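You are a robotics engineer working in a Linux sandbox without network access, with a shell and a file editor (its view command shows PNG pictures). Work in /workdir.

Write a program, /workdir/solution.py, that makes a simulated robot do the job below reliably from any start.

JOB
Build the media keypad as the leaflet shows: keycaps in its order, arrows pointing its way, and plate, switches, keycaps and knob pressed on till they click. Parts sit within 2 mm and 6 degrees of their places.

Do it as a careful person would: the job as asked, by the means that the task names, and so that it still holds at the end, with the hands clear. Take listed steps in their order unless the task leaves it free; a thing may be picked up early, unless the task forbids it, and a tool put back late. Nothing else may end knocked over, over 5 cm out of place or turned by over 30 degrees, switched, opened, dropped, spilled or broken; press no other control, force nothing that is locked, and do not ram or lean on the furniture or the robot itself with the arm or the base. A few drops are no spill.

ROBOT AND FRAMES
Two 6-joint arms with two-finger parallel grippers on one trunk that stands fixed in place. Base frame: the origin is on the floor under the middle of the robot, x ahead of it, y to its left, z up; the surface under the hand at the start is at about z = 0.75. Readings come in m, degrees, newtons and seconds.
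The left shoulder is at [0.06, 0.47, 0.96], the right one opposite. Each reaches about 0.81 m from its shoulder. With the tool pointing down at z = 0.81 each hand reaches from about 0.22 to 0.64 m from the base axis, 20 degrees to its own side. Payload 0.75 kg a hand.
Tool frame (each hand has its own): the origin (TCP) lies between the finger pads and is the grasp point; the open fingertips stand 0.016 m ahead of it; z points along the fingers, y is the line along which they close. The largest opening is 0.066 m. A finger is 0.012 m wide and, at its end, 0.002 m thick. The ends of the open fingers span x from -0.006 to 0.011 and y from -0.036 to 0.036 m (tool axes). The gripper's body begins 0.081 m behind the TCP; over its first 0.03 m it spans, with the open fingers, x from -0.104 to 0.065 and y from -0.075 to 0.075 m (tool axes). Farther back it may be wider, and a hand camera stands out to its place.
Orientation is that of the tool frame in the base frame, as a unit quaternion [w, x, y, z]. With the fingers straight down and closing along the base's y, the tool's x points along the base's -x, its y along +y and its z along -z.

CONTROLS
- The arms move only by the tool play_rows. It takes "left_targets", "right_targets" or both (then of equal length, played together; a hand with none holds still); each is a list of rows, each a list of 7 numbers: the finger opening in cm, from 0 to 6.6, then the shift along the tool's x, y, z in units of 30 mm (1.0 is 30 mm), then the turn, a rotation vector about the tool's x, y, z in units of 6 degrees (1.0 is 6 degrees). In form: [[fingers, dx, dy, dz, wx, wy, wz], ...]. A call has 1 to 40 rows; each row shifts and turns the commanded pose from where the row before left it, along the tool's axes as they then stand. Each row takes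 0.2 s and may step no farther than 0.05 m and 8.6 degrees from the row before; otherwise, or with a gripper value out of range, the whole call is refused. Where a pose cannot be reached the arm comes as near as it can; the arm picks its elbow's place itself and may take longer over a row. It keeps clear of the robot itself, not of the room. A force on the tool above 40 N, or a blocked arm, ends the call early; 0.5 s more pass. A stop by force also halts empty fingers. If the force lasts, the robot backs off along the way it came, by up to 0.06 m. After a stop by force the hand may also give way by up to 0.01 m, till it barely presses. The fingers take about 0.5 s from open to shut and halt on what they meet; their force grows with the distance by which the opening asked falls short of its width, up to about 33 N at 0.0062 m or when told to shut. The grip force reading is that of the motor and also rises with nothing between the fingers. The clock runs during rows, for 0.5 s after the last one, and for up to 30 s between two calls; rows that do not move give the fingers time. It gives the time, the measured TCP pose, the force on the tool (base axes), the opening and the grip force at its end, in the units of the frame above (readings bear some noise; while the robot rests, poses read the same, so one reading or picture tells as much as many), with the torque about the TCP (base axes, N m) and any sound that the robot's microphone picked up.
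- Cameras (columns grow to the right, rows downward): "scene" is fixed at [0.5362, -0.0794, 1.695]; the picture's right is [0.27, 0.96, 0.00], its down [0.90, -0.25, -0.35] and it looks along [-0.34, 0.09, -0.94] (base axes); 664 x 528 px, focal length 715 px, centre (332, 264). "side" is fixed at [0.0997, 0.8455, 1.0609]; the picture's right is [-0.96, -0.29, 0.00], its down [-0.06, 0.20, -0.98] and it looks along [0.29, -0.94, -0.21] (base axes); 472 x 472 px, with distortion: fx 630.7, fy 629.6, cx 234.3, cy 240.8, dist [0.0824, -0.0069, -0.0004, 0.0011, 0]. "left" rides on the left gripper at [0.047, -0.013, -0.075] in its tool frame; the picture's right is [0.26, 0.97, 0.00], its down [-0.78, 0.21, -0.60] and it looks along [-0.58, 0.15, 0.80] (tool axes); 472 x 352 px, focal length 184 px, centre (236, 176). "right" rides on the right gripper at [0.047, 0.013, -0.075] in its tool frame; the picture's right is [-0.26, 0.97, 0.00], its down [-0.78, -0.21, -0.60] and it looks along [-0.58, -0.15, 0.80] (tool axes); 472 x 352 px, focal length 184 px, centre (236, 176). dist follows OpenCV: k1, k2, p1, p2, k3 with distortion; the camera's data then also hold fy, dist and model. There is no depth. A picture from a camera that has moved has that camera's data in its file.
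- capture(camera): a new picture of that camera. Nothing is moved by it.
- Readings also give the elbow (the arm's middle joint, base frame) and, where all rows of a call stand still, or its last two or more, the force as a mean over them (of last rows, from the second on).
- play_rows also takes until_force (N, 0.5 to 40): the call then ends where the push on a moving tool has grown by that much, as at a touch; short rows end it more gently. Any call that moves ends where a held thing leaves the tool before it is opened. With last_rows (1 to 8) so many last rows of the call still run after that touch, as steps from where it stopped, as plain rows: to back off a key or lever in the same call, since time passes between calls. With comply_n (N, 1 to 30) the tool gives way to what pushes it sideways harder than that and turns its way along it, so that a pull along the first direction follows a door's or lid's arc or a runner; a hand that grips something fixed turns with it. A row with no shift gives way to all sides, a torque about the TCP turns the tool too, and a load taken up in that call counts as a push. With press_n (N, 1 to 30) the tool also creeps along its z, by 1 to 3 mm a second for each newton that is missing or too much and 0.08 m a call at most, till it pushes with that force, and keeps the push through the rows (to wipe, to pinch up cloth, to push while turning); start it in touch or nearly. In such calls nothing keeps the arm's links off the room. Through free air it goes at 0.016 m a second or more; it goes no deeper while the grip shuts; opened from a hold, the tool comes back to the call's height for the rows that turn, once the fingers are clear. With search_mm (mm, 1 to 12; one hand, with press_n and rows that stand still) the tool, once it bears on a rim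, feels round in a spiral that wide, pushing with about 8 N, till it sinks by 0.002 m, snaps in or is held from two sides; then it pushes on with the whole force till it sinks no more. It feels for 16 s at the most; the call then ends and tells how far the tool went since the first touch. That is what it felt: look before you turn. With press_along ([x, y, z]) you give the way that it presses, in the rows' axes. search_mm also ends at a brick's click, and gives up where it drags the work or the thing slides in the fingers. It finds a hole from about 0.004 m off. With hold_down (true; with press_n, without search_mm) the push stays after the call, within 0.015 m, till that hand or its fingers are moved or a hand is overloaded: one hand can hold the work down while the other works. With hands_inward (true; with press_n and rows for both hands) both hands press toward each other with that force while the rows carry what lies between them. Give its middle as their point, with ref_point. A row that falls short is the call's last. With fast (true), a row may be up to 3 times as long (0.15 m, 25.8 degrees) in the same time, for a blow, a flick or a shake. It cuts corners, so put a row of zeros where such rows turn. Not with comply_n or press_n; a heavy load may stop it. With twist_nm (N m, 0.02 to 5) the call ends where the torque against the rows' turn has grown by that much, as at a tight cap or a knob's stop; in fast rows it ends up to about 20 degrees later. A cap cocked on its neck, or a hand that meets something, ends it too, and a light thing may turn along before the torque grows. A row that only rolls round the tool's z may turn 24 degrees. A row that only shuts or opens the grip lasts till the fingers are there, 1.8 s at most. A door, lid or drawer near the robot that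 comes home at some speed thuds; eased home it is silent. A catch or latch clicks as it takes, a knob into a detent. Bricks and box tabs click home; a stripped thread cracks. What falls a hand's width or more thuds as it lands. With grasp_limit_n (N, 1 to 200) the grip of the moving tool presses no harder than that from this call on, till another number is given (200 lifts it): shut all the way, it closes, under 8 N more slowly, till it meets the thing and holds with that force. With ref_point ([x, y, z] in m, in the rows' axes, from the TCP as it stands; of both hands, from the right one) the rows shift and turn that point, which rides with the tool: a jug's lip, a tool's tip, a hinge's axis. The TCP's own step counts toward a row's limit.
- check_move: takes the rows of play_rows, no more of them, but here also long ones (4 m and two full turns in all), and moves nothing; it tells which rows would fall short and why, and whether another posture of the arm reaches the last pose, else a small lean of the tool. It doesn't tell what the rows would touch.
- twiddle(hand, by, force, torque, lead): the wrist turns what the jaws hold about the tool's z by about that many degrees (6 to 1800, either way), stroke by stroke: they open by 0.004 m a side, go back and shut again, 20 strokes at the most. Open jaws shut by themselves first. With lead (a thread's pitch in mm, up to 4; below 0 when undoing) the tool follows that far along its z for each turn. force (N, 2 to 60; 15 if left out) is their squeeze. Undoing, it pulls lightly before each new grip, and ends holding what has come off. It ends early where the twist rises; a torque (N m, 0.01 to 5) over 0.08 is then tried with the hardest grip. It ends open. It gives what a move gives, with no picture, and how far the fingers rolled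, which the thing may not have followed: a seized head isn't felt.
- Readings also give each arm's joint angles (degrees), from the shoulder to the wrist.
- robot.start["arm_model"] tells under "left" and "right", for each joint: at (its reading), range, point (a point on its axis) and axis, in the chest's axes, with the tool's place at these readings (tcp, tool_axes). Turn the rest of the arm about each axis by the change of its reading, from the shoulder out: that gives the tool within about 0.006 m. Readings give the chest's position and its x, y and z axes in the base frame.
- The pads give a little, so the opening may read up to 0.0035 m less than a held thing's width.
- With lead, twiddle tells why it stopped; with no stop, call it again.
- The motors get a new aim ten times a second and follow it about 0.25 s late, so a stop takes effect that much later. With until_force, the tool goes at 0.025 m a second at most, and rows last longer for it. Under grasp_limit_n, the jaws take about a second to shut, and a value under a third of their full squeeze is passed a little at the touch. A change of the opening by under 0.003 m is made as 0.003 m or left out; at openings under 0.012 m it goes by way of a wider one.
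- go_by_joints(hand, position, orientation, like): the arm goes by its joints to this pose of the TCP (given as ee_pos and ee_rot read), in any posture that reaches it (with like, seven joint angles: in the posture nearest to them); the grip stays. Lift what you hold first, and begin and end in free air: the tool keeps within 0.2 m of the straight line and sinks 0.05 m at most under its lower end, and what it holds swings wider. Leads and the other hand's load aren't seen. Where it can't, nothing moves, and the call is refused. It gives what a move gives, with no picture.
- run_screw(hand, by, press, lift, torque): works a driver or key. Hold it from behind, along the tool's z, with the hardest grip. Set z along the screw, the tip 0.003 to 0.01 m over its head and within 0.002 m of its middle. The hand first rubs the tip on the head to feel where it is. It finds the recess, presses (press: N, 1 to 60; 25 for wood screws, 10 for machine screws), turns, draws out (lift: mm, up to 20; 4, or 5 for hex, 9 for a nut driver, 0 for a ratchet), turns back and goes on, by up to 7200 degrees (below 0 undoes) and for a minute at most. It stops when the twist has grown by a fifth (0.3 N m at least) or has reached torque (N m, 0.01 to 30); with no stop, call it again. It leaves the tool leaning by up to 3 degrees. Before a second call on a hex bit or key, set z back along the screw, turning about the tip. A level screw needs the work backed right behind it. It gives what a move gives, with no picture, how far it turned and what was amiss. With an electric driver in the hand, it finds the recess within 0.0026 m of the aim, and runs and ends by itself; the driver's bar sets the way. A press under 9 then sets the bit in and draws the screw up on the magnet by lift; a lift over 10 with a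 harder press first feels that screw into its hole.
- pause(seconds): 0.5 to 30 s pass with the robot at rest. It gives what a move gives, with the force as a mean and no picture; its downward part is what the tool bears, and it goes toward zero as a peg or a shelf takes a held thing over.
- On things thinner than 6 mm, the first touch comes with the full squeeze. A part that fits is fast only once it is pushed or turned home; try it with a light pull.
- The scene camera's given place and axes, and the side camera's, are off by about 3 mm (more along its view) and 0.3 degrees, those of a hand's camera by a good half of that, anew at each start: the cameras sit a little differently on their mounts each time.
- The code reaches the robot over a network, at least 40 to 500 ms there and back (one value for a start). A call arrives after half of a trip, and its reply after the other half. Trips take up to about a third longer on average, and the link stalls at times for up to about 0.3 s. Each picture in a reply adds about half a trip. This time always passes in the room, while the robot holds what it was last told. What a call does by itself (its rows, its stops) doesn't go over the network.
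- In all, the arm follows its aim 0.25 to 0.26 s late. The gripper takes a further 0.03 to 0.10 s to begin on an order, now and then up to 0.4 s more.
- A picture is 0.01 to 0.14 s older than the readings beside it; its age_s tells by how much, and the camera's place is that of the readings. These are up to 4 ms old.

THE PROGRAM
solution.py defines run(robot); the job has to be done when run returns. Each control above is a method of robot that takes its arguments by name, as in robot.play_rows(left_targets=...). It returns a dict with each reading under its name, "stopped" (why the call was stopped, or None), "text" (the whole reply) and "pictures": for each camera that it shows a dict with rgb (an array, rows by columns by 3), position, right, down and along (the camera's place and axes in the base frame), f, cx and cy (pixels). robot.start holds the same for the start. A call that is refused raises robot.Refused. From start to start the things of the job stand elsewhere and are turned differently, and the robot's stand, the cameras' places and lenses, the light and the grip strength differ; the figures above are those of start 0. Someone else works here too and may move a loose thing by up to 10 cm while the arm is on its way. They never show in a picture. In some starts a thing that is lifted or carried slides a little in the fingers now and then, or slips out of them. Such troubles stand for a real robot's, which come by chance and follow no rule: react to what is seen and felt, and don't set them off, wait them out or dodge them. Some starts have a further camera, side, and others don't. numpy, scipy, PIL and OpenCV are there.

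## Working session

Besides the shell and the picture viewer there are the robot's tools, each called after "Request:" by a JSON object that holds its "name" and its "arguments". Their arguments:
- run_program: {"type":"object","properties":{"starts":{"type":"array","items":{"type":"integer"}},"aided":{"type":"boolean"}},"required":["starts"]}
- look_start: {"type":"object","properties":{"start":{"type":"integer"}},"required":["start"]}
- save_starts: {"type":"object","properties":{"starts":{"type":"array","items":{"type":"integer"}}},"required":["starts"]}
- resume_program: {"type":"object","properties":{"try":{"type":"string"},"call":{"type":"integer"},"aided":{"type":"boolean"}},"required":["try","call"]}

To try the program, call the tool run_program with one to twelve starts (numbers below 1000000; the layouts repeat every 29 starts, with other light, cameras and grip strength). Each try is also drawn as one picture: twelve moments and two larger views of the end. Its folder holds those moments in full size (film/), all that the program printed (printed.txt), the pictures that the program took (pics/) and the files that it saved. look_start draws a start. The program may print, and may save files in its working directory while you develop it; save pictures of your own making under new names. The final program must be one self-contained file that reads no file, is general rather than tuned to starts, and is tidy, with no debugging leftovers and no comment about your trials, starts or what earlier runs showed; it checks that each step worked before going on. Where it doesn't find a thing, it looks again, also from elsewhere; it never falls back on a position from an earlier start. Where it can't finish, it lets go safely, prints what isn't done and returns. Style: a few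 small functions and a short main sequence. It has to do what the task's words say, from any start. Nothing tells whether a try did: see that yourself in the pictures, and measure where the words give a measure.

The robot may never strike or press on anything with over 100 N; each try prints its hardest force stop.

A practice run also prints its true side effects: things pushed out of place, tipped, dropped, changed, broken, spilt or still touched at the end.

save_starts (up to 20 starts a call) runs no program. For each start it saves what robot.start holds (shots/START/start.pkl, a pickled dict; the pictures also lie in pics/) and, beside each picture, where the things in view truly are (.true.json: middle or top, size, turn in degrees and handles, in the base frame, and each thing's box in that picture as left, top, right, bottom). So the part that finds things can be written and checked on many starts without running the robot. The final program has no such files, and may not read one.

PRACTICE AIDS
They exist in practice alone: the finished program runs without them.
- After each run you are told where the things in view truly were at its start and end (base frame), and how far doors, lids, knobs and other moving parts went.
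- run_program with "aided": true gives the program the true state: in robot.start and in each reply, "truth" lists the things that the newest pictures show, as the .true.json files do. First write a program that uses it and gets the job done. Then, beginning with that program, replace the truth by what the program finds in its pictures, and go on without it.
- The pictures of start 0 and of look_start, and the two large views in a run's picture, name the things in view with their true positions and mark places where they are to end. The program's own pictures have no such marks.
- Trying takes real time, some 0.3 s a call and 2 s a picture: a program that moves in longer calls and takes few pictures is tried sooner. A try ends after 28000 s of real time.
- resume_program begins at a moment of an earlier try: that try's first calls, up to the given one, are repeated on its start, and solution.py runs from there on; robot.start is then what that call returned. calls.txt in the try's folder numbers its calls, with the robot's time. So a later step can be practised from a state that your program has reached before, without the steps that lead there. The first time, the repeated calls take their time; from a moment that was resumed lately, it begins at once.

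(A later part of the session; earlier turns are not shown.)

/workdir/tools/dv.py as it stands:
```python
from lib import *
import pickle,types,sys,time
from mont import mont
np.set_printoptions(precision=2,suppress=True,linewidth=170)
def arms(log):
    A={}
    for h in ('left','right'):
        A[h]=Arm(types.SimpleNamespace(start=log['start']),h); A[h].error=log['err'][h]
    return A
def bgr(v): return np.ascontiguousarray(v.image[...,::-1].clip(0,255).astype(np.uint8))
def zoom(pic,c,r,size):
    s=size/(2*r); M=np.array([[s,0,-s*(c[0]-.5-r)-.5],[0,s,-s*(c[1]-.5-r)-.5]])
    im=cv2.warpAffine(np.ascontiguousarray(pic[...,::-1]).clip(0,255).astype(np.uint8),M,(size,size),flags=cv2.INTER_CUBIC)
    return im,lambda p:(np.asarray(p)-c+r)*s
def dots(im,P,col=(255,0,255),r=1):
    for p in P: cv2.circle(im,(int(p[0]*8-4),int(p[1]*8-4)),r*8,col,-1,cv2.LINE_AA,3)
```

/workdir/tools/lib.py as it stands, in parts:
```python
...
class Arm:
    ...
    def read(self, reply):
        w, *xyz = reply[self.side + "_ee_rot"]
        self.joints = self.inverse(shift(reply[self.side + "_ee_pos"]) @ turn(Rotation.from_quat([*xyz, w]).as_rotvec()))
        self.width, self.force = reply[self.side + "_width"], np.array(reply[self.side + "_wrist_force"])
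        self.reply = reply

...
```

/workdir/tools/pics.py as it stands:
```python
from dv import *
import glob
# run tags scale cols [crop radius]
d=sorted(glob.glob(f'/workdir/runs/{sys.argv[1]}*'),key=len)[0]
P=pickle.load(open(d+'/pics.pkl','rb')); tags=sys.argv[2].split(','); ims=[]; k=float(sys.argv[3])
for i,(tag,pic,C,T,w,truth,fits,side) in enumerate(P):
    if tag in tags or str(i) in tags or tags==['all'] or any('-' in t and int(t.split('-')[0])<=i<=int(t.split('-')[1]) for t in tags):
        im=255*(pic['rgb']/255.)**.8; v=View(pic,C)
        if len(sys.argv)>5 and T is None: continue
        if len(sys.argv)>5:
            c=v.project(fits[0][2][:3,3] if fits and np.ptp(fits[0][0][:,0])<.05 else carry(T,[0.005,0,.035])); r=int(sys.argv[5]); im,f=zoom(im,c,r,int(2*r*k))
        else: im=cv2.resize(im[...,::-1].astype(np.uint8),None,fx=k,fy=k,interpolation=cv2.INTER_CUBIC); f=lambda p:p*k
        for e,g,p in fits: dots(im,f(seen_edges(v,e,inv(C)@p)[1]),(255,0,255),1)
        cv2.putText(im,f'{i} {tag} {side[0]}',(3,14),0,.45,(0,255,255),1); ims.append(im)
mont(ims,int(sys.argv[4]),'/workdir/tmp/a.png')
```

Request:
{"name": "run_program", "arguments": {"starts": [454,455,456,457,458,459,460,461,462,463,464,465], "aided": true}}

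```text
start 454: the program ran to its end; ended at 924 s after 655 calls; force stops 0; side effects: none; picture: runs/085_start454/film.png
truly, at the start (base frame, m): keypad case middle [0.444, 0.155, 0.774], turned -90.0 degrees; keypad circuit board middle [0.435, 0.35, 0.779], turned -90.0 degrees; switch plate middle [0.345, 0.351, 0.771], turned -90.0 degrees; key switch middle [0.441, 0.046, 0.768], turned -146.0 degrees; key switch middle [0.458, -0.102, 0.768], turned -37.0 degrees; key switch middle [0.341, -0.191, 0.757], turned -1.0 degrees; key switch middle [0.302, 0.024, 0.768], turned 73.0 degrees; key switch middle [0.332, -0.081, 0.77], turned -90.0 degrees; keycap middle [0.396, 0.043, 0.765], turned 129.0 degrees; keycap middle [0.404, -0.033, 0.765], turned 132.0 degrees; keycap middle [0.396, 0.086, 0.765], turned 37.0 degrees; keycap middle [0.355, 0.126, 0.765], turned -95.0 degrees; keycap middle [0.297, -0.09, 0.765], turned -30.0 degrees; knurled knob middle [0.385, -0.131, 0.769], turned 67.0 degrees; leaflet middle [0.618, 0.16, 0.883], turned -90.0 degrees; project board middle [0.389, 0.155, 0.759], turned -90.0 degrees
truly, at the end (base frame, m): keypad case middle [0.436, 0.159, 0.774], turned -92.0 degrees; keypad circuit board middle [0.436, 0.159, 0.79], turned 88.0 degrees; switch plate middle [0.436, 0.159, 0.784], turned 88.0 degrees; key switch middle [0.434, 0.105, 0.789], turned 178.0 degrees; key switch middle [0.436, 0.162, 0.789], turned -91.0 degrees; key switch middle [0.435, 0.124, 0.789], turned 178.0 degrees; key switch middle [0.435, 0.143, 0.789], turned -1.0 degrees; key switch middle [0.437, 0.181, 0.789], turned -92.0 degrees; keycap middle [0.434, 0.105, 0.797], turned 88.0 degrees; keycap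 middle [0.435, 0.124, 0.797], turned 89.0 degrees; keycap middle [0.435, 0.143, 0.797], turned 88.0 degrees; keycap middle [0.436, 0.162, 0.797], turned 89.0 degrees; keycap middle [0.437, 0.181, 0.797], turned 177.0 degrees; knurled knob middle [0.437, 0.211, 0.796], turned 42.0 degrees; steel parts dish middle [0.42, 0.553, 0.771], turned -1.0 degrees; ruler middle [0.301, 0.692, 0.751], turned -87.0 degrees
end #655

start 455: the program ran to its end; ended at 1074 s after 732 calls; force stops 0; side effects: none; picture: runs/085_start455/film.png
truly, at the start (base frame, m): keypad case middle [0.435, 0.246, 0.774], turned 173.0 degrees; keypad circuit board middle [0.485, 0.405, 0.779], turned -90.0 degrees; switch plate middle [0.395, 0.405, 0.771], turned -90.0 degrees; key switch middle [0.343, 0.05, 0.768], turned 146.0 degrees; key switch middle [0.317, 0.24, 0.757], turned -144.0 degrees; key switch middle [0.556, -0.113, 0.758], turned -9.0 degrees; key switch middle [0.443, 0.184, 0.768], turned 135.0 degrees; key switch middle [0.542, 0.018, 0.768], turned 161.0 degrees; keycap middle [0.327, 0.015, 0.761], turned -112.0 degrees; keycap middle [0.345, 0.146, 0.765], turned 174.0 degrees; keycap middle [0.414, -0.081, 0.765], turned -25.0 degrees; keycap middle [0.312, -0.044, 0.754], turned 69.0 degrees; keycap middle [0.33, 0.106, 0.762], turned 47.0 degrees; knurled knob middle [0.484, -0.071, 0.769], turned -107.0 degrees; project board middle [0.44, 0.21, 0.759], turned -90.0 degrees; precision screwdriver middle [0.673, -0.072, 0.756], turned -6.0 degrees
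truly, at the end (base frame, m): keypad case middle [0.433, 0.247, 0.774], turned 174.0 degrees; keypad circuit board middle [0.433, 0.247, 0.79], turned -6.0 degrees; switch plate middle [0.433, 0.247, 0.784], turned -6.0 degrees; key switch middle [0.456, 0.245, 0.789], turned 84.0 degrees; key switch middle [0.399, 0.251, 0.789], turned 84.0 degrees; key switch middle [0.38, 0.253, 0.789], turned 83.0 degrees; key switch middle [0.418, 0.249, 0.789], turned -96.0 degrees; key switch middle [0.437, 0.247, 0.789], turned -96.0 degrees; keycap middle [0.38, 0.253, 0.797], turned -7.0 degrees; keycap middle [0.399, 0.251, 0.797], turned -6.0 degrees; keycap middle [0.418, 0.249, 0.797], turned -6.0 degrees; keycap middle [0.437, 0.247, 0.797], turned 84.0 degrees; keycap middle [0.456, 0.245, 0.797], turned -6.0 degrees; knurled knob middle [0.485, 0.242, 0.796], turned 106.0 degrees; ruler middle [0.363, 0.752, 0.751], turned -89.0 degrees; steel parts dish middle [0.476, 0.605, 0.771], turned -1.0 degrees
end #732

start 456: the program ran to its end; ended at 1826 s after 1067 calls; force stops 0; side effects: none; picture: runs/085_start456/film.png
truly, at the start (base frame, m): keypad case middle [0.39, 0.032, 0.774], turned 139.0 degrees; keypad circuit board middle [0.484, 0.207, 0.779], turned -90.0 degrees; switch plate middle [0.394, 0.207, 0.771], turned -90.0 degrees; key switch middle [0.522, -0.212, 0.768], turned -40.0 degrees; key switch middle [0.454, -0.085, 0.768], turned -66.0 degrees; key switch middle [0.346, -0.069, 0.768], turned -150.0 degrees; key switch middle [0.406, -0.147, 0.768], turned 176.0 degrees; key switch middle [0.359, -0.192, 0.768], turned -112.0 degrees; keycap middle [0.538, -0.269, 0.765], turned -36.0 degrees; keycap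 middle [0.488, -0.195, 0.765], turned -5.0 degrees; keycap middle [0.452, -0.275, 0.765], turned -75.0 degrees; keycap middle [0.404, -0.278, 0.765], turned 106.0 degrees; keycap middle [0.532, -0.17, 0.765], turned -12.0 degrees; knurled knob middle [0.425, -0.209, 0.769], turned -148.0 degrees; project board middle [0.439, 0.012, 0.759], turned -90.0 degrees; leaflet middle [0.668, 0.01, 0.883], turned -90.0 degrees
truly, at the end (base frame, m): keypad case middle [0.41, 0.053, 0.774], turned -136.0 degrees; keypad circuit board middle [0.41, 0.054, 0.79], turned -136.0 degrees; switch plate middle [0.41, 0.053, 0.784], turned -136.0 degrees; key switch middle [0.449, 0.091, 0.789], turned -136.0 degrees; key switch middle [0.435, 0.078, 0.789], turned 134.0 degrees; key switch middle [0.421, 0.064, 0.789], turned -46.0 degrees; key switch middle [0.408, 0.051, 0.789], turned 43.0 degrees; key switch middle [0.394, 0.038, 0.789], turned 134.0 degrees; keycap middle [0.449, 0.091, 0.797], turned -137.0 degrees; keycap middle [0.435, 0.078, 0.797], turned -137.0 degrees; keycap middle [0.421, 0.064, 0.797], turned -137.0 degrees; keycap middle [0.408, 0.051, 0.797], turned 43.0 degrees; keycap middle [0.394, 0.038, 0.797], turned 133.0 degrees; knurled knob middle [0.372, 0.018, 0.796], turned -70.0 degrees; ruler middle [0.348, 0.492, 0.751], turned -88.0 degrees; power resistor middle [0.429, 0.586, 0.758], turned -86.0 degrees
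end #1067

start 457: the program ran to its end; ended at 1749 s after 1126 calls; force stops 0; side effects: none; picture: runs/085_start457/film.png
truly, at the start (base frame, m): keypad case middle [0.445, 0.11, 0.774], turned -90.0 degrees; keypad circuit board middle [0.435, 0.305, 0.779], turned -90.0 degrees; switch plate middle [0.345, 0.305, 0.771], turned -90.0 degrees; key switch middle [0.259, 0.087, 0.757], turned -46.0 degrees; key switch middle [0.368, 0.065, 0.768], turned -63.0 degrees; key switch middle [0.414, -0.157, 0.768], turned 120.0 degrees; key switch middle [0.327, 0.063, 0.768], turned -162.0 degrees; key switch middle [0.295, -0.056, 0.768], turned -67.0 degrees; keycap middle [0.479, -0.091, 0.765], turned 96.0 degrees; keycap middle [0.287, -0.208, 0.754], turned 172.0 degrees; keycap middle [0.464, 0.005, 0.765], turned -152.0 degrees; keycap middle [0.429, -0.105, 0.765], turned -107.0 degrees; keycap middle [0.381, -0.191, 0.762], turned 50.0 degrees; knurled knob middle [0.302, 0.0, 0.769], turned 137.0 degrees; project board middle [0.39, 0.11, 0.759], turned -90.0 degrees; precision screwdriver middle [0.623, -0.171, 0.756], turned -6.0 degrees
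truly, at the end (base frame, m): keypad case middle [0.41, 0.134, 0.774], turned 16.0 degrees; keypad circuit board middle [0.41, 0.133, 0.79], turned -164.0 degrees; switch plate middle [0.41, 0.134, 0.784], turned -164.0 degrees; key switch middle [0.462, 0.149, 0.789], turned 16.0 degrees; key switch middle [0.425, 0.138, 0.789], turned 16.0 degrees; key switch middle [0.389, 0.127, 0.789], turned -74.0 degrees; key switch middle [0.443, 0.143, 0.789], turned 16.0 degrees; key switch middle [0.407, 0.133, 0.789], turned 106.0 degrees; keycap middle [0.462, 0.149, 0.797], turned -163.0 degrees; keycap middle [0.443, 0.143, 0.797], turned -164.0 degrees; keycap middle [0.425, 0.138, 0.797], turned -164.0 degrees; keycap middle [0.407, 0.133, 0.797], turned 105.0 degrees; keycap middle [0.389, 0.127, 0.797], turned -73.0 degrees; knurled knob middle [0.36, 0.119, 0.796], turned 151.0 degrees; ruler middle [0.291, 0.581, 0.751], turned -90.0 degrees; steel parts dish middle [0.43, 0.51, 0.771], turned 0.0 degrees
#123 the left arm was stopped: stopped in row 6 (left hand): the held thing left the tool; the commanded pose is now the measured one
end #1126

start 458: the program ran to its end; ended at 1145 s after 825 calls; force stops 0; side effects: none; picture: runs/085_start458/film.png
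truly, at the start (base frame, m): keypad case middle [0.35, 0.091, 0.774], turned 28.0 degrees; keypad circuit board middle [0.384, 0.261, 0.779], turned -90.0 degrees; switch plate middle [0.294, 0.261, 0.771], turned -90.0 degrees; key switch middle [0.243, -0.132, 0.768], turned -160.0 degrees; key switch middle [0.435, -0.094, 0.768], turned -8.0 degrees; key switch middle [0.278, -0.256, 0.757], turned -36.0 degrees; key switch middle [0.314, -0.012, 0.768], turned 42.0 degrees; key switch middle [0.24, -0.019, 0.768], turned 85.0 degrees; keycap middle [0.423, -0.148, 0.765], turned -9.0 degrees; keycap middle [0.249, -0.054, 0.765], turned 16.0 degrees; keycap middle [0.429, -0.272, 0.754], turned 93.0 degrees; keycap middle [0.387, -0.023, 0.765], turned -107.0 degrees; keycap middle [0.237, -0.192, 0.765], turned -58.0 degrees; knurled knob middle [0.358, -0.213, 0.769], turned 105.0 degrees; project board middle [0.339, 0.066, 0.759], turned -90.0 degrees; precision screwdriver middle [0.573, -0.222, 0.756], turned -6.0 degrees
truly, at the end (base frame, m): keypad case middle [0.349, 0.092, 0.774], turned 28.0 degrees; keypad circuit board middle [0.349, 0.092, 0.79], turned -153.0 degrees; switch plate middle [0.349, 0.092, 0.784], turned -152.0 degrees; key switch middle [0.329, 0.082, 0.789], turned -152.0 degrees; key switch middle [0.363, 0.1, 0.789], turned 118.0 degrees; key switch middle [0.397, 0.117, 0.789], turned -63.0 degrees; key switch middle [0.38, 0.108, 0.789], turned 28.0 degrees; key switch middle [0.346, 0.091, 0.789], turned -153.0 degrees; keycap middle [0.397, 0.117, 0.797], turned -152.0 degrees; keycap middle [0.38, 0.108, 0.797], turned -152.0 degrees; keycap middle [0.363, 0.1, 0.797], turned -153.0 degrees; keycap middle [0.346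, 0.091, 0.797], turned 117.0 degrees; keycap middle [0.329, 0.082, 0.797], turned -63.0 degrees; knurled knob middle [0.303, 0.068, 0.796], turned -129.0 degrees; ruler middle [0.254, 0.556, 0.751], turned -87.0 degrees; steel parts dish middle [0.378, 0.456, 0.771], turned -5.0 degrees
end #825

start 459: the program ran to its end; ended at 1340 s after 863 calls; force stops 0; side effects: none; picture: runs/085_start459/film.png
truly, at the start (base frame, m): keypad case middle [0.439, 0.12, 0.774], turned 12.0 degrees; keypad circuit board middle [0.491, 0.255, 0.779], turned -92.0 degrees; switch plate middle [0.402, 0.258, 0.771], turned -92.0 degrees; key switch middle [0.321, 0.103, 0.758], turned 161.0 degrees; key switch middle [0.421, 0.022, 0.768], turned -138.0 degrees; key switch middle [0.452, -0.153, 0.768], turned 88.0 degrees; key switch middle [0.408, -0.026, 0.768], turned -38.0 degrees; key switch middle [0.349, -0.06, 0.768], turned 107.0 degrees; keycap middle [0.381, 0.038, 0.765], turned -180.0 degrees; keycap middle [0.373, -0.218, 0.765], turned 102.0 degrees; keycap middle [0.404, -0.263, 0.754], turned 55.0 degrees; keycap middle [0.487, -0.134, 0.765], turned 112.0 degrees; keycap middle [0.344, -0.122, 0.765], turned -132.0 degrees; knurled knob middle [0.315, -0.198, 0.76], turned 85.0 degrees; project board middle [0.439, 0.061, 0.759], turned -92.0 degrees; leaflet middle [0.668, 0.06, 0.883], turned -90.0 degrees
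truly, at the end (base frame, m): keypad case middle [0.438, 0.122, 0.774], turned 12.0 degrees; keypad circuit board middle [0.437, 0.122, 0.79], turned 12.0 degrees; switch plate middle [0.438, 0.122, 0.784], turned 12.0 degrees; key switch middle [0.385, 0.111, 0.789], turned 12.0 degrees; key switch middle [0.403, 0.115, 0.789], turned -78.0 degrees; key switch middle [0.459, 0.127, 0.789], turned -78.0 degrees; key switch middle [0.441, 0.123, 0.789], turned 11.0 degrees; key switch middle [0.422, 0.119, 0.789], turned -78.0 degrees; keycap middle [0.385, 0.111, 0.797], turned 12.0 degrees; keycap middle [0.403, 0.115, 0.797], turned 11.0 degrees; keycap middle [0.422, 0.119, 0.797], turned 12.0 degrees; keycap middle [0.441, 0.123, 0.797], turned 101.0 degrees; keycap middle [0.459, 0.127, 0.797], turned -78.0 degrees; knurled knob middle [0.488, 0.133, 0.796], turned 79.0 degrees; ruler middle [0.347, 0.538, 0.751], turned -89.0 degrees; steel parts dish middle [0.48, 0.46, 0.771], turned 0.0 degrees
end #863

start 460: the program ran to its end; ended at 1121 s after 771 calls; force stops 0; side effects: none; picture: runs/085_start460/film.png
truly, at the start (base frame, m): keypad case middle [0.343, 0.12, 0.774], turned 1.0 degrees; keypad circuit board middle [0.374, 0.252, 0.779], turned -90.0 degrees; switch plate middle [0.284, 0.253, 0.771], turned -90.0 degrees; key switch middle [0.373, -0.215, 0.768], turned 79.0 degrees; key switch middle [0.385, -0.1, 0.768], turned -179.0 degrees; key switch middle [0.305, 0.036, 0.768], turned -61.0 degrees; key switch middle [0.343, -0.052, 0.768], turned -153.0 degrees; key switch middle [0.276, -0.213, 0.768], turned 6.0 degrees; keycap middle [0.253, 0.036, 0.765], turned -142.0 degrees; keycap middle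 [0.43, -0.259, 0.754], turned -172.0 degrees; keycap middle [0.412, -0.182, 0.765], turned -8.0 degrees; keycap middle [0.415, -0.05, 0.765], turned -129.0 degrees; keycap middle [0.325, -0.263, 0.754], turned -114.0 degrees; knurled knob middle [0.428, -0.102, 0.769], turned -146.0 degrees; project board middle [0.327, 0.057, 0.759], turned -90.0 degrees; leaflet middle [0.568, 0.06, 0.883], turned -90.0 degrees
truly, at the end (base frame, m): keypad case middle [0.34, 0.124, 0.774], turned 2.0 degrees; keypad circuit board middle [0.34, 0.124, 0.79], turned -178.0 degrees; switch plate middle [0.34, 0.124, 0.784], turned -178.0 degrees; key switch middle [0.356, 0.124, 0.789], turned 92.0 degrees; key switch middle [0.394, 0.125, 0.789], turned -88.0 degrees; key switch middle [0.375, 0.125, 0.789], turned 91.0 degrees; key switch middle [0.337, 0.124, 0.789], turned 2.0 degrees; key switch middle [0.318, 0.123, 0.789], turned -178.0 degrees; keycap middle [0.394, 0.125, 0.797], turned -179.0 degrees; keycap middle [0.375, 0.125, 0.797], turned -179.0 degrees; keycap middle [0.356, 0.124, 0.797], turned -178.0 degrees; keycap middle [0.337, 0.124, 0.797], turned -177.0 degrees; keycap middle [0.318, 0.123, 0.797], turned 3.0 degrees; knurled knob middle [0.288, 0.122, 0.796], turned 63.0 degrees; ruler middle [0.257, 0.556, 0.751], turned -90.0 degrees; steel parts dish middle [0.375, 0.455, 0.771], turned -1.0 degrees
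end #771

start 461: the program ran to its end; ended at 1632 s after 868 calls; force stops 1, the hardest at 42 N; side effects: none; picture: runs/085_start461/film.png
truly, at the start (base frame, m): keypad case middle [0.477, 0.254, 0.774], turned 175.0 degrees; keypad circuit board middle [0.535, 0.405, 0.779], turned -90.0 degrees; switch plate middle [0.445, 0.405, 0.771], turned -90.0 degrees; key switch middle [0.531, -0.047, 0.768], turned 80.0 degrees; key switch middle [0.542, 0.084, 0.768], turned 123.0 degrees; key switch middle [0.523, -0.114, 0.757], turned 145.0 degrees; key switch middle [0.503, 0.114, 0.768], turned -52.0 degrees; key switch middle [0.483, 0.154, 0.768], turned -178.0 degrees; keycap middle [0.399, 0.004, 0.765], turned -127.0 degrees; keycap middle [0.521, 0.041, 0.765], turned 29.0 degrees; keycap middle [0.422, 0.167, 0.765], turned 74.0 degrees; keycap middle [0.623, -0.032, 0.754], turned 96.0 degrees; keycap middle [0.59, 0.092, 0.765], turned 25.0 degrees; knurled knob middle [0.465, -0.044, 0.769], turned 178.0 degrees; project board middle [0.49, 0.21, 0.759], turned -90.0 degrees; leaflet middle [0.718, 0.21, 0.883], turned -90.0 degrees
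truly, at the end (base frame, m): keypad case middle [0.474, 0.255, 0.774], turned 175.0 degrees; keypad circuit board middle [0.473, 0.256, 0.79], turned 175.0 degrees; switch plate middle [0.474, 0.255, 0.784], turned 175.0 degrees; key switch middle [0.451, 0.257, 0.789], turned -95.0 degrees; key switch middle [0.47, 0.256, 0.789], turned 85.0 degrees; key switch middle [0.527, 0.251, 0.789], turned -5.0 degrees; key switch middle [0.489, 0.254, 0.789], turned 85.0 degrees; key switch middle [0.508, 0.252, 0.789], turned 85.0 degrees; keycap middle [0.527, 0.251, 0.797], turned 176.0 degrees; keycap middle [0.508, 0.252, 0.797], turned 175.0 degrees; keycap middle [0.489, 0.254, 0.797], turned 175.0 degrees; keycap middle [0.47, 0.256, 0.797], turned 85.0 degrees; keycap middle [0.447, 0.255, 0.798], turned -89.0 degrees; knurled knob middle [0.421, 0.26, 0.796], turned 20.0 degrees; ruler middle [0.393, 0.695, 0.751], turned -91.0 degrees; steel parts dish middle [0.529, 0.604, 0.771], turned 7.0 degrees
end #868

start 462: the program ran to its end; ended at 1224 s after 756 calls; force stops 0; side effects: none; picture: runs/085_start462/film.png
truly, at the start (base frame, m): keypad case middle [0.334, 0.139, 0.774], turned -24.0 degrees; keypad circuit board middle [0.376, 0.314, 0.779], turned -91.0 degrees; switch plate middle [0.286, 0.315, 0.771], turned -91.0 degrees; key switch middle [0.242, -0.086, 0.768], turned 143.0 degrees; key switch middle [0.334, -0.118, 0.768], turned 89.0 degrees; key switch middle [0.429, -0.133, 0.768], turned 72.0 degrees; key switch middle [0.396, -0.054, 0.768], turned 82.0 degrees; key switch middle [0.397, -0.211, 0.757], turned -166.0 degrees; keycap middle [0.246, -0.194, 0.754], turned 122.0 degrees; keycap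 middle [0.298, -0.141, 0.765], turned 39.0 degrees; keycap middle [0.354, 0.055, 0.765], turned 150.0 degrees; keycap middle [0.312, -0.001, 0.765], turned 66.0 degrees; keycap middle [0.237, -0.004, 0.765], turned -11.0 degrees; knurled knob middle [0.411, 0.032, 0.769], turned 47.0 degrees; project board middle [0.329, 0.12, 0.759], turned -91.0 degrees; leaflet middle [0.564, 0.106, 0.883], turned -91.0 degrees
truly, at the end (base frame, m): keypad case middle [0.331, 0.143, 0.774], turned -25.0 degrees; keypad circuit board middle [0.331, 0.143, 0.79], turned -25.0 degrees; switch plate middle [0.331, 0.143, 0.784], turned -25.0 degrees; key switch middle [0.351, 0.133, 0.789], turned -25.0 degrees; key switch middle [0.299, 0.157, 0.789], turned -25.0 degrees; key switch middle [0.334, 0.141, 0.789], turned -115.0 degrees; key switch middle [0.282, 0.165, 0.789], turned -115.0 degrees; keycap middle [0.282, 0.165, 0.797], turned -25.0 degrees; keycap middle [0.299, 0.157, 0.797], turned -25.0 degrees; keycap middle [0.316, 0.149, 0.797], turned -25.0 degrees; keycap middle [0.334, 0.141, 0.797], turned -115.0 degrees; keycap middle [0.351, 0.133, 0.797], turned 153.0 degrees; knurled knob middle [0.378, 0.121, 0.796], turned -93.0 degrees; steel parts dish middle [0.377, 0.508, 0.771], turned -2.0 degrees; ruler middle [0.264, 0.645, 0.751], turned -90.0 degrees; power resistor middle [0.334, 0.682, 0.758], turned -83.0 degrees
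end #756

start 463: the program ran to its end; ended at 1068 s after 705 calls; force stops 0; side effects: none; picture: runs/085_start463/film.png
truly, at the start (base frame, m): keypad case middle [0.445, 0.21, 0.774], turned -90.0 degrees; keypad circuit board middle [0.435, 0.405, 0.779], turned -90.0 degrees; switch plate middle [0.345, 0.405, 0.771], turned -90.0 degrees; key switch middle [0.3, 0.111, 0.768], turned 109.0 degrees; key switch middle [0.266, -0.018, 0.757], turned 148.0 degrees; key switch middle [0.455, 0.001, 0.768], turned -61.0 degrees; key switch middle [0.392, 0.159, 0.768], turned -14.0 degrees; key switch middle [0.292, 0.035, 0.768], turned 9.0 degrees; keycap middle [0.483, -0.055, 0.765], turned -93.0 degrees; keycap middle [0.51, 0.016, 0.754], turned -13.0 degrees; keycap middle [0.37, 0.118, 0.765], turned 114.0 degrees; keycap middle [0.494, 0.079, 0.765], turned -133.0 degrees; keycap middle [0.339, 0.156, 0.765], turned 82.0 degrees; knurled knob middle [0.396, -0.068, 0.769], turned -27.0 degrees; leaflet middle [0.618, 0.21, 0.883], turned -90.0 degrees; project board middle [0.39, 0.21, 0.759], turned -90.0 degrees
truly, at the end (base frame, m): keypad case middle [0.443, 0.211, 0.774], turned -89.0 degrees; keypad circuit board middle [0.442, 0.211, 0.79], turned 91.0 degrees; switch plate middle [0.443, 0.211, 0.784], turned 91.0 degrees; key switch middle [0.442, 0.233, 0.789], turned 180.0 degrees; key switch middle [0.443, 0.157, 0.789], turned -89.0 degrees; key switch middle [0.443, 0.195, 0.789], turned -179.0 degrees; key switch middle [0.443, 0.176, 0.789], turned 90.0 degrees; key switch middle [0.443, 0.214, 0.789], turned -89.0 degrees; keycap middle [0.443, 0.157, 0.797], turned 90.0 degrees; keycap middle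 [0.443, 0.176, 0.797], turned 91.0 degrees; keycap middle [0.443, 0.195, 0.797], turned 91.0 degrees; keycap middle [0.443, 0.214, 0.797], turned -90.0 degrees; keycap middle [0.442, 0.233, 0.797], turned 91.0 degrees; knurled knob middle [0.442, 0.263, 0.796], turned -67.0 degrees; ruler middle [0.3, 0.69, 0.751], turned -87.0 degrees; steel parts dish middle [0.43, 0.61, 0.771], turned 0.0 degrees
end #705

start 464: the program ran to its end; ended at 3293 s after 1830 calls; force stops 8, the hardest at 46 N; side effects: none; picture: runs/085_start464/film.png
truly, at the start (base frame, m): keypad case middle [0.351, 0.094, 0.774], turned 3.0 degrees; keypad circuit board middle [0.385, 0.255, 0.779], turned -90.0 degrees; switch plate middle [0.295, 0.255, 0.771], turned -90.0 degrees; key switch middle [0.256, -0.157, 0.768], turned -98.0 degrees; key switch middle [0.247, 0.016, 0.768], turned 154.0 degrees; key switch middle [0.226, 0.127, 0.757], turned 175.0 degrees; key switch middle [0.223, -0.247, 0.757], turned 48.0 degrees; key switch middle [0.462, -0.039, 0.757], turned 90.0 degrees; keycap middle [0.415, -0.104, 0.765], turned 30.0 degrees; keycap middle [0.416, -0.053, 0.765], turned -170.0 degrees; keycap middle [0.349, -0.014, 0.765], turned 167.0 degrees; keycap middle [0.436, 0.017, 0.765], turned 20.0 degrees; keycap middle [0.229, -0.044, 0.762], turned -109.0 degrees; knurled knob middle [0.309, -0.234, 0.769], turned -143.0 degrees; project board middle [0.34, 0.06, 0.759], turned -90.0 degrees; leaflet middle [0.568, 0.06, 0.883], turned -90.0 degrees
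truly, at the end (base frame, m): keypad case middle [0.353, 0.09, 0.774], turned -176.0 degrees; keypad circuit board middle [0.352, 0.09, 0.79], turned 4.0 degrees; switch plate middle [0.353, 0.09, 0.784], turned 4.0 degrees; key switch middle [0.375, 0.092, 0.789], turned 4.0 degrees; key switch middle [0.337, 0.089, 0.789], turned 95.0 degrees; key switch middle [0.356, 0.09, 0.789], turned -176.0 degrees; key switch middle [0.318, 0.087, 0.789], turned 4.0 degrees; key switch middle [0.299, 0.086, 0.789], turned 94.0 degrees; keycap middle [0.299, 0.086, 0.797], turned 4.0 degrees; keycap middle [0.318, 0.087, 0.797], turned 4.0 degrees; keycap middle [0.337, 0.089, 0.797], turned 5.0 degrees; keycap middle [0.356, 0.09, 0.797], turned 94.0 degrees; keycap middle [0.284, 0.49, 0.755], turned 123.0 degrees; knurled knob middle [0.309, -0.234, 0.769], turned -143.0 degrees; ruler middle [0.25, 0.538, 0.751], turned -91.0 degrees; steel parts dish middle [0.388, 0.449, 0.771], turned 1.0 degrees
#788 the left arm was stopped: stopped in row 1 (left hand): the force on the tool passed its limit at 40 N (the readings are from after the stop); the commanded pose is now the measured one
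#926 a red keycap is missing
#1063 a red keycap is missing
#1205 a red keycap is missing
#1342 a red keycap is missing
#1481 a red keycap is missing
#1619 a red keycap is missing
#1822 a red keycap is missing
Stopped, as a red keycap is missing. Not done: the red keycap, the knob
end #1830

start 465: the program ran to its end; ended at 1457 s after 940 calls; force stops 0; side effects: none; picture: runs/085_start465/film.png
truly, at the start (base frame, m): keypad case middle [0.3, 0.072, 0.774], turned -148.0 degrees; keypad circuit board middle [0.386, 0.24, 0.779], turned -89.0 degrees; switch plate middle [0.296, 0.238, 0.771], turned -89.0 degrees; key switch middle [0.407, 0.004, 0.768], turned 7.0 degrees; key switch middle [0.221, -0.102, 0.757], turned -63.0 degrees; key switch middle [0.213, -0.15, 0.757], turned 74.0 degrees; key switch middle [0.338, -0.176, 0.768], turned -44.0 degrees; key switch middle [0.219, -0.195, 0.757], turned 7.0 degrees; keycap middle [0.372, -0.232, 0.765], turned -52.0 degrees; keycap middle [0.28, -0.238, 0.765], turned 123.0 degrees; keycap middle [0.363, -0.08, 0.765], turned 19.0 degrees; keycap middle [0.386, -0.176, 0.765], turned 87.0 degrees; keycap middle [0.43, -0.065, 0.765], turned -160.0 degrees; knurled knob middle [0.36, -0.023, 0.769], turned 42.0 degrees; project board middle [0.345, 0.044, 0.759], turned -89.0 degrees; leaflet middle [0.568, 0.06, 0.883], turned -90.0 degrees
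truly, at the end (base frame, m): keypad case middle [0.297, 0.076, 0.774], turned -147.0 degrees; keypad circuit board middle [0.297, 0.076, 0.79], turned 33.0 degrees; switch plate middle [0.297, 0.076, 0.784], turned 33.0 degrees; key switch middle [0.284, 0.067, 0.789], turned -57.0 degrees; key switch middle [0.268, 0.057, 0.789], turned -57.0 degrees; key switch middle [0.316, 0.088, 0.789], turned 123.0 degrees; key switch middle [0.3, 0.078, 0.789], turned 123.0 degrees; key switch middle [0.252, 0.046, 0.789], turned -57.0 degrees; keycap middle [0.252, 0.046, 0.797], turned 33.0 degrees; keycap middle [0.268, 0.057, 0.797], turned 33.0 degrees; keycap middle [0.284, 0.067, 0.797], turned 33.0 degrees; keycap middle [0.3, 0.078, 0.797], turned 122.0 degrees; keycap middle [0.316, 0.088, 0.797], turned -148.0 degrees; knurled knob middle [0.341, 0.105, 0.796], turned 169.0 degrees; ruler middle [0.26, 0.548, 0.751], turned -91.0 degrees; steel parts dish middle [0.381, 0.459, 0.771], turned 7.0 degrees
end #940
```

```bash
cd /workdir; grep -n "fit_small" runs/085_start461/out.txt | tail -3; awk '/> fit_small.*red/{f=1} /> fit_small.*knob/{f=0} f' runs/085_start461/out.txt | cut -c1-170 | tail -90
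```

```text
462: > fit_small #596 t1118  white keycap 3.050
538: > fit_small #704 t1329  red keycap 22.100
601: > fit_small #780 t1468  knob 52
 > fit_small #704 t1329  red keycap 22.100
  > inspect #704 t1329  Thing(None [594.  98. 767.])
   pic103 red ke 1.23 T0 | red ke 1.23 T0 | red ke 1.05 T0 | red ke 1.05 T0 | red ke 1.05 T0
  < Thing(red keycap [594.  97. 766.] T0) True
  > choose_grasp #710 t1341  Thing(red keycap [594.  97. 766.] T0) 0
  < choose_grasp left [0.0 5.0 20.1 110.4 110.4 -29.6] 2.344
  > pick_up #710 t1341  left Thing(red keycap [594.  97. 766.] T0)
   reach_for pic104 q0.59 [-0.4 0.5 -0.1 0.2 -0.3 0.1]
   settle 2 [0.5 -0.7 -0.3 -0.0 0.1 0.1]
   slide [0.9 -0.5 0.6 -0.2 0.2 0.1] F [-15.4  10.7   4. ]
   width 0.0172
   measure_held pic105 q0.65 [-0.1 -0.8 0.7 3.0 1.4 0.6]
  > set_down #721 t1362  left
   settle 5 [0.5 -0.7 0.5 0.3 -0.1 -0.2]
   slide [0.3 -0.3 -1.4 0.2 -0.2 -0.0] F [-11.5   7.6   7.3]
  < set_down Thing(red keycap [446. 174. 767.])
  > inspect #732 t1383  Thing(red keycap [446. 174. 767.])
   pic107 red ke 1.27 T0 | red ke 1.27 T0 | red ke 1.10 T0 | red ke 1.08 T0 | red ke 1.07 T0
  < Thing(red keycap [446. 175. 766.] T0) True
  > choose_grasp #738 t1392  Thing(red keycap [446. 175. 766.] T0) 3
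  < choose_grasp left [0.0 3.5 18.0 -127.3 127.3 0.0] 0.128
  > pick_up #738 t1392  left Thing(red keycap [446. 175. 766.] T0)
   reach_for pic108 q0.66 [-0.0 0.8 0.0 0.3 -0.1 -0.3]
   settle 2 [0.7 -0.2 -0.7 0.0 -0.1 0.0]
   slide [0.6 1.1 -0.8 -0.0 0.3 -0.1] F [ 1.6 -2.3  4. ]
   width 0.0172
   measure_held pic109 q0.70 [-0.2 0.6 -1.0 -3.6 0.6 -0.5]
  > insert #749 t1416 
   measure_held pic110 q0.60 [-0.1 0.1 -0.2 0.0 0.6 -0.9]
   look_at_seat pic110 q0.66 [0.4 0.1 1.1 0.1 0.0 0.3]
   seen [ 0.4  -0.71 10.23] hold 2.5
   > lower #753 t1423 left 4.500
    settle 3 [-0.6 -0.1 -0.8 -0.1 0.1 -0.1]
    slide [0.1 -0.7 -0.1 0.1 0.3 -0.2] F [ 2.4 -0.7  4.6]
    slide [1.3 -0.4 0.2 0.0 0.4 -0.2] F [-0.7 -0.1  5.2]
   < lower -1.276
   > has_entered #758 t1433  0.000
    measure_held pic111 q0.61 [0.1 0.3 0.3 2.7 -0.6 0.7]
    look_at_seat pic111 q0.66 [0.4 -0.4 -1.9 -0.1 -0.2 -0.1]
    seen [0.79 0.92 0.85] hold 2.3
   < has_entered True
   push 14 [0.0 0.1 0.1 0.1 0.0 -0.1] F [ 4.4 -1.9 11.3]
   push 20 [0.0 0.2 0.2 0.1 0.0 -0.1] F [ 0.4  0.1 15.3]
   push 26 [0.0 0.3 0.3 0.0 0.0 0.0] F [ 1.3 -0.8 20.4]
   push 32 [0.0 0.3 0.4 0.0 -0.1 -0.1] F [ 3.9 -1.8 26.3]
   push 0 [0.2 0.1 0.1 0.1 0.0 -0.1] F [ 5.1 -2.4  0.1]
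   > has_entered #764 t1442  0.300
    measure_held pic112 q0.62 [0.1 -0.0 0.4 1.3 -0.3 -0.0]
    look_at_seat pic112 q0.66 [0.4 -0.4 -1.9 -0.1 -0.2 -0.1]
    seen [0.98 1.06 1.06] hold 1.9
   < has_entered True
   > press_on #767 t1446 left 8
    settle 1 [0.3 0.5 0.8 0.2 -0.0 -0.1]
    slide [-0.4 0.6 -2.1 -0.1 -0.1 -0.2] F [-3.1  3.5  7.2]
    push 14 [-0.1 -0.0 0.1 0.0 -0.1 0.0] F [ 7.1 -3.  13.2]
    push 20 [-0.1 0.1 0.2 0.0 -0.1 0.0] F [ 5.2 -2.1 17.1]
    push 26 [-0.1 0.1 0.3 0.0 -0.2 0.0] F [ 2.1 -1.2 21.5]
    push 32 [-0.1 0.1 0.4 0.0 -0.2 0.0] F [-1.   0.2 24.9]
    push 38 [-0.1 0.2 0.5 0.0 -0.2 -0.1] F [ 0.5  0.  31.8]
    push 44 [0.1 0.4 0.5 0.0 -0.2 0.0] F [ 7.  -2.2 38.1]
    !! 778 [] stopped in row 2 (left hand): the force on the tool passed its limit at 42 N (the readings are from after the stop); the commanded pose is now the measured 
    push 0 [-0.8 0.3 -1.7 -0.1 -0.2 -0.0] F [-2.7  2.6 -4.6]
   < press_on True
```

```bash
cd /workdir; awk '/> fit_small.*red/{f=1} /> recover/{if(f)exit} f' runs/085_start464/out.txt | cut -c1-170 | tail -70
```

```text
 > fit_small #720 t1246  red keycap 22.100
  > inspect #720 t1246  Thing(None [ 306. -231.  767.])
   pic112 knob 1.01 T0 | knob 1.00 T0 | knob 1.00 T0 | knob 1.00 T0 | knob 0.86 T2
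  < Thing(knob [ 306. -236.  769.] T0) True
  > survey #730 t1263 
  < survey 
  > inspect #734 t1271  Thing(None [210. -34. 756.])
   pic115 red ke 0.92 T179 | red ke 0.91 T179 | red ke 0.73 T0 | red ke 0.73 T0 | red ke 0.68 T162
  < Thing(red keycap [209. -38. 755.] T179) True
  > choose_grasp #741 t1283  Thing(red keycap [209. -38. 755.] T179) 0
  < choose_grasp right [-0.0 -5.0 -11.1 -23.5 -23.5 -87.8] 1.507
  > pick_up #741 t1283  right Thing(red keycap [209. -38. 755.] T179)
   reach_for pic116 q0.45 [0.1 -0.7 -0.0 0.3 -0.2 1.5]
   settle 1 [0.1 -0.8 -1.0 0.6 0.4 0.1]
   slide [1.0 0.7 1.1 -0.3 -0.1 0.2] F [-4.2 -6.3  4. ]
   width 0.0171
   measure_held pic117 q0.48 [0.4 -0.3 0.1 -1.5 -0.3 0.2]
  > set_down #755 t1311  right
   settle 9 [-0.8 1.0 0.1 0.0 0.1 0.3]
   slide [-0.4 2.1 -1.8 0.2 -0.2 -0.0] F [-10.1 -24.6   9.9]
  < set_down Thing(red keycap [292. 184. 770.])
  > inspect #770 t1346  Thing(red keycap [292. 184. 770.])
   pic119 red ke 0.76 T103 | red ke 0.76 T103 | red ke 0.46 T0 | red ke 0.44 T0 | red ke 0.37 T179
  < Thing(red keycap [295. 184. 770.] T103) True
  > choose_grasp #780 t1364  Thing(red keycap [295. 184. 770.] T103) 3
  < choose_grasp left [-16.1 0.0 15.5 0.0 120.0 0.0] 3.612
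  > pick_up #780 t1364  left Thing(red keycap [295. 184. 770.] T103)
   reach_for pic120 q0.45 [0.2 -0.7 -0.8 -0.1 -0.0 -0.4]
   settle 1 [-0.4 -0.8 0.4 0.1 -0.1 -0.0]
   slide [-0.1 -1.6 -3.4 0.3 0.2 0.1] F [-6.1 10.1 13.3]
   !! 788 [] stopped in row 1 (left hand): the force on the tool passed its limit at 40 N (the readings are from after the stop); the commanded pose is now the measured o
   TROUBLE the left arm was stopped: stopped in row 1 (left hand): the force on the tool passed its limit at 40 N (the readings are from after the stop); the commanded po
```

```bash
cd /workdir/tools; cat t_noclick.py; cat > t_nc2.py <<'EOF'
import glob,re,sys
tot=0
for d in sorted(sum([glob.glob('/workdir/runs/'+a+'*') for a in sys.argv[1:]],[])):
    try: L=open(d+'/out.txt').read().split('\n')
    except: continue
    for i,l in enumerate(L):
        if '> insert' in l:
            dep=len(l)-len(l.lstrip()); j=i+1
            while j<len(L) and len(L[j])-len(L[j].lstrip())>dep: j+=1
            blk=L[i:j]; tot+=1
            name=[x for x in L[:i] if '> fit_small' in x][-1].split('  ')[-1]
            click=[k for k,x in enumerate(blk) if 'heard' in x]
            po=[k for k,x in enumerate(blk) if '> press_on' in x]
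            if po or not click:
                seen=[x.strip()[5:] for x in blk if 'seen' in x]
                print(d[14:],name,'click' if click else 'NOCLICK','press_on' if po else '',[x.strip() for x in blk if '< press_on' in x or 'TROUBLE' in x][:1],seen[-1] if seen else '',sum('> lower' in x for x in blk))
print(tot)
EOF
python3 t_nc2.py 07 08 | cut -c1-200; python3 pics.py 085_start461 110,111,112,116,117,118 2 3 2>&1 | tail -3
```

```text
import glob,re,sys,numpy as np,collections
want=sys.argv[1]; N=0; H=collections.Counter()
for d in sorted(glob.glob('/workdir/runs/0[456]*')):
    try: L=open(d+'/out.txt').read().split('\n')
    except Exception: continue
    if 'DROPPED' in ''.join(L) and 0: continue
    kind=None;ev=None;out=[]
    for l in L:
        m=re.match(r' *> (\w+) #(\d+) t\d+ *(.*)',l)
        if m and m[1] in('fit_small','recover','put_right'):
            if ev: out.append(ev)
            ev=None
            if m[1]=='fit_small': kind=m[3].split()[0] if 'keycap' not in m[3] else 'cap'
        if m and m[1]=='insert' and kind==want: ev=[d[14:].replace('_start','/')+'#'+m[2]]
        if ev is None: continue
        if m and m[1]=='press_on': ev.append('PRESS')
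        if 'snap' in l: ev.append('*')
        if 'thud' in l: ev.append('THUD')
        if 'TROUBLE' in l: ev.append('TROUBLE')
        m=re.match(r' *< lower \[(.*?)\]',l)
        if m: v=[float(x) for x in m[1].split()]; ev.append('L(%.1f,%.1f)'%(np.hypot(*v[:2]),v[2]))
        m=re.match(r' *push (\d+) \[(.*?)\]',l)
        if m and m[1]!='0': ev.append('%s:%s'%(m[1],m[2].split()[2]))
    if ev: out.append(ev)
    for e in out:
        N+=1
        if '*' in e:
            i=e.index('*'); nxt=e[i+1] if i+1<len(e) else ''
            H[('P' if 'PRESS' in e[:i] else '')+(nxt.split(':')[0] if ':' in nxt else 'lower')]+=1
        if 'PRESS' in e or 'TROUBLE' in e: print(' '.join(e))
print(N,sorted(H.items()))
073_start356 switch -16.000 click press_on ['< press_on True'] [-0.05 -0.06  3.23] hold 3.5 1
073_start358 switch -54.100 click press_on ['< press_on True'] [0.46 0.17 1.6 ] hold 5.8 1
073_start358 switch -35.050 click press_on ['< press_on True'] [-0.03 -0.2   2.72] hold 4.4 1
073_start358 yellow keycap -16.000 click press_on ['< press_on True'] [ 1.33 -0.11  0.33] hold 3.2 1
073_start358 knob 52 click press_on ['< press_on True'] [ 0.51  0.71 -0.15] hold 2.4 1
073_start364 switch 22.100 click press_on ['< press_on True'] [0.33 0.01 0.88] hold 4.8 1
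073_start367 knob 52 click press_on ['< press_on True'] [-0.1   0.68  0.83] hold 6.6 1
073_start368 green keycap -35.050 click press_on ['< press_on True'] [0.77 0.24 1.26] hold 1.1 1
073_start368 red keycap 22.100 click press_on ['< press_on True'] [ 0.7   0.92 -0.61] hold 2.6 2
073_start382 switch -35.050 NOCLICK  ['TROUBLE the left arm was stopped: stopped in row 2 (left hand): the held thing left the tool; the commanded pose is now the measured one']  0
073_start382 switch -35.050 NOCLICK  ['TROUBLE the left arm was stopped: stopped in row 24 (left hand): the held thing left the tool; the commanded pose is now the measured one']  0
073_start382 switch -16.000 click press_on ['< press_on True'] [-0.39  0.03  2.61] hold 2.5 1
073_start384 switch -54.100 NOCLICK  ['TROUBLE the left arm was stopped: stopped in row 13 (left hand): the held thing left the tool; the commanded pose is now the measured one']  0
073_start384 switch 3.050 NOCLICK  ['TROUBLE the left arm was stopped: stopped in row 2 (left hand): the held thing left the tool; the commanded pose is now the measured one']  0
073_start384 switch 3.050 NOCLICK  ['TROUBLE the left arm was stopped: stopped in row 4 (left hand): the held thing left the tool; the commanded pose is now the measured one']  0
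073_start384 knob 52 click press_on ['< press_on True'] [-1.26 -0.74  3.38] hold 7.3 4
073_start39 switch 3.050 NOCLICK  ['TROUBLE the left arm was stopped: stopped in row 21 (left hand): the held thing left the tool; the commanded pose is now the measured one']  0
073_start39 knob 52 click press_on ['< press_on True'] [ 0.84 -0.01 -0.67] hold 5.2 1
073_start398 switch -16.000 click press_on ['< press_on True'] [-0.69 -0.01  0.61] hold 6.4 1
073_start398 switch 3.050 click press_on ['< press_on True'] [-0.66 -0.21  4.13] hold 4.5 1
073_start97 switch -54.100 click press_on ['< press_on True'] [0.44 0.07 2.02] hold 4.2 3
073_start97 switch -16.000 NOCLICK press_on ['< press_on True'] [-0.57 -0.05  0.07] hold 7.2 2
081_start430 switch 3.050 click press_on ['< press_on True'] [0.07 0.58 1.76] hold 3.7 1
081_start430 yellow keycap -16.000 click press_on ['< press_on True'] [ 1.39  0.36 -0.38] hold 2.0 1
081_start431 switch 22.100 click press_on ['< press_on True'] [ 0.34 -0.3   2.  ] hold 3.7 1
081_start431 knob 52 click press_on ['< press_on True'] [ 0.19 -0.36  0.86] hold 4.6 1
081_start432 switch -35.050 NOCLICK press_on ['< press_on True'] [-0.12 -0.18  0.54] hold 7.8 1
081_start432 white keycap 3.050 click press_on ['< press_on True'] [ 0.31 -0.05  1.06] hold 0.1 1
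081_start434 knob 52 click press_on ['< press_on True'] [ 1.07  0.2  -1.65] hold 6.2 1
081_start435 switch -54.100 click press_on ['< press_on True'] [-0.57 -0.14  3.62] hold 3.5 2
081_start435 knob 52 click press_on ['< press_on True'] [-0.18 -0.04  0.21] hold 2.9 1
081_start437 switch 3.050 click press_on ['< press_on True'] [-0.01 -0.13  2.03] hold 5.0 1
081_start438 switch -54.100 NOCLICK press_on ['< press_on True'] [0.18 0.12 0.19] hold 6.0 1
081_start438 green keycap -35.050 click press_on ['< press_on True'] [ 0.99 -0.08  1.36] hold 2.7 1
081_start438 yellow keycap -16.000 click press_on ['< press_on True'] [ 0.18 -0.05  0.43] hold 1.6 1
081_start440 switch -35.050 click press_on ['< press_on True'] [ 0.12 -0.36  2.11] hold 5.1 2
081_start440 switch 3.050 click press_on ['< press_on True'] [ 0.26 -0.16  2.21] hold 4.7 3
081_start440 switch 22.100 click press_on ['< press_on True'] [0.32 0.19 1.33] hold 5.6 1
081_start441 switch -16.000 click press_on ['< press_on True'] [0.09 0.11 2.82] hold 4.4 1
081_start441 switch 22.100 click press_on ['< press_on True'] [0.1  0.18 2.39] hold 4.7 1
082_start442 red keycap 22.100 click press_on ['< press_on True'] [ 1.8  -0.03 -0.07] hold 3.8 3
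082_start443 yellow keycap -16.000 click press_on ['< press_on True'] [ 2.09  0.69 -1.28] hold 2.9 1
082_start444 switch -54.100 NOCLICK press_on ['< press_on False'] [-1.82  1.42  2.  ] hold 8.8 1
082_start444 green keycap -35.050 click press_on ['< press_on True'] [-0.21 -0.31  0.29] hold -0.2 1
082_start444 red keycap 22.100 click press_on ['< press_on True'] [-0.24 -0.55  0.36] hold -0.1 1
082_start446 knob 52 click press_on ['< press_on True'] [-1.01  0.39 -2.02] hold 6.2 1
082_start447 switch -54.100 click press_on ['< press_on True'] [-0.27 -0.18  0.48] hold 5.2 1
082_start449 switch 22.100 click press_on ['< press_on True'] [ 0.17 -0.16  2.01] hold 4.7 1
082_start449 knob 52 click press_on ['< press_on True'] [-2.77 -0.25  0.71] hold 6.7 1
082_start450 switch -16.000 click press_on ['< press_on True'] [0.45 0.23 2.3 ] hold 5.3 1
082_start450 switch 3.050 click press_on ['< press_on True'] [ 0.25 -0.24  0.74] hold 7.3 1
082_start450 blue keycap -54.100 click press_on ['< press_on True'] [-1.15 -0.37 -0.08] hold 2.7 1
085_start455 switch -54.100 click press_on ['< press_on True'] [ 1.41  0.   -0.73] hold 5.1 1
085_start455 switch -35.050 click press_on ['< press_on True'] [0.11 0.22 0.19] hold 5.8 1
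085_start455 blue keycap -54.100 click press_on ['< press_on True'] [0.54 0.41 1.42] hold 4.5 1
085_start456 switch -35.050 click press_on ['< press_on True'] [-0.19  0.69  3.54] hold 2.3 5
085_start456 switch -16.000 click press_on ['< press_on True'] [-0.2  -0.28  4.78] hold 4.2 2
085_start457 switch -54.100 click press_on ['< press_on True'] [0.51 0.64 3.92] hold 4.3 3
085_start457 switch -35.050 click press_on ['< press_on True'] [-0.08 -0.25  2.77] hold 5.5 2
085_start457 switch -16.000 click press_on ['< press_on True'] [-0.2  -0.86  5.99] hold 2.6 9
085_start457 switch 3.050 click press_on ['< press_on True'] [-0.48 -0.21  2.81] hold 5.5 1
085_start457 switch 22.100 click press_on ['< press_on True'] [ 0.16 -0.31  4.73] hold 3.8 2
085_start458 switch -54.100 click press_on ['< press_on True'] [0.5  0.56 2.14] hold 5.3 1
085_start458 switch -16.000 click press_on ['< press_on True'] [ 0.18 -0.4   3.54] hold 3.5 1
085_start458 switch 22.100 click press_on ['< press_on True'] [-0.35  0.02  2.47] hold 4.2 1
085_start459 switch -35.050 click press_on ['< press_on True'] [-0.4  -0.36  3.91] hold 2.3 1
085_start459 switch -16.000 click press_on ['< press_on True'] [-0.15  0.24  1.83] hold 4.5 1
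085_start459 switch 22.100 click press_on ['< press_on True'] [ 0.14 -0.32  3.67] hold 3.6 1
085_start459 blue keycap -54.100 click press_on ['< press_on True'] [ 0.64 -0.2   0.4 ] hold 2.1 1
085_start461 switch -35.050 click press_on ['< press_on True'] [-0.48  0.13  2.56] hold 3.4 1
085_start461 switch 3.050 click press_on ['< press_on True'] [-0.2  -0.23  1.86] hold 4.2 1
085_start461 red keycap 22.100 NOCLICK press_on ['< press_on True'] [0.98 1.06 1.06] hold 1.9 1
085_start461 knob 52 click press_on ['< press_on True'] [ 0.   -0.86 -0.23] hold 3.8 1
085_start462 switch -16.000 click press_on ['< press_on True'] [0.95 0.1  1.43] hold 5.0 1
085_start462 switch 22.100 click press_on ['< press_on True'] [0.33 0.26 0.08] hold 6.6 1
085_start462 red keycap 22.100 click press_on ['< press_on True'] [ 2.02  0.52 -0.88] hold 2.3 5
085_start463 switch -54.100 click press_on ['< press_on True'] [1.11 0.19 3.11] hold 4.1 2
085_start463 switch -35.050 click press_on ['< press_on True'] [-1.13 -0.28  2.5 ] hold 4.4 1
085_start463 switch -16.000 click press_on ['< press_on True'] [ 0.25 -0.3   3.04] hold 5.0 1
085_start463 switch 3.050 click press_on ['< press_on True'] [0.89 0.25 2.7 ] hold 4.8 1
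085_start463 switch 22.100 click press_on ['< press_on True'] [-0.49 -0.38  2.04] hold 5.2 2
085_start463 yellow keycap -16.000 click press_on ['< press_on True'] [-0.45  0.13  0.95] hold 2.4 1
085_start464 switch -54.100 click press_on ['< press_on True'] [-0.68  0.67  5.73] hold 2.7 9
085_start464 switch -35.050 click press_on ['< press_on True'] [-0.09 -0.4   2.44] hold 5.5 1
085_start464 switch -16.000 click press_on ['< press_on True'] [ 0.   -0.47  3.17] hold 5.1 1
085_start464 switch 3.050 click press_on ['< press_on True'] [-0.03 -0.31  1.86] hold 6.4 1
085_start464 switch 22.100 click press_on ['< press_on True'] [-0.29 -0.42  3.59] hold 4.7 1
085_start465 switch -16.000 click press_on ['< press_on True'] [-0.23 -0.15  2.33] hold 3.8 1
085_start465 switch 3.050 click press_on ['< press_on True'] [ 0.11 -0.32  1.8 ] hold 3.8 1
515
```

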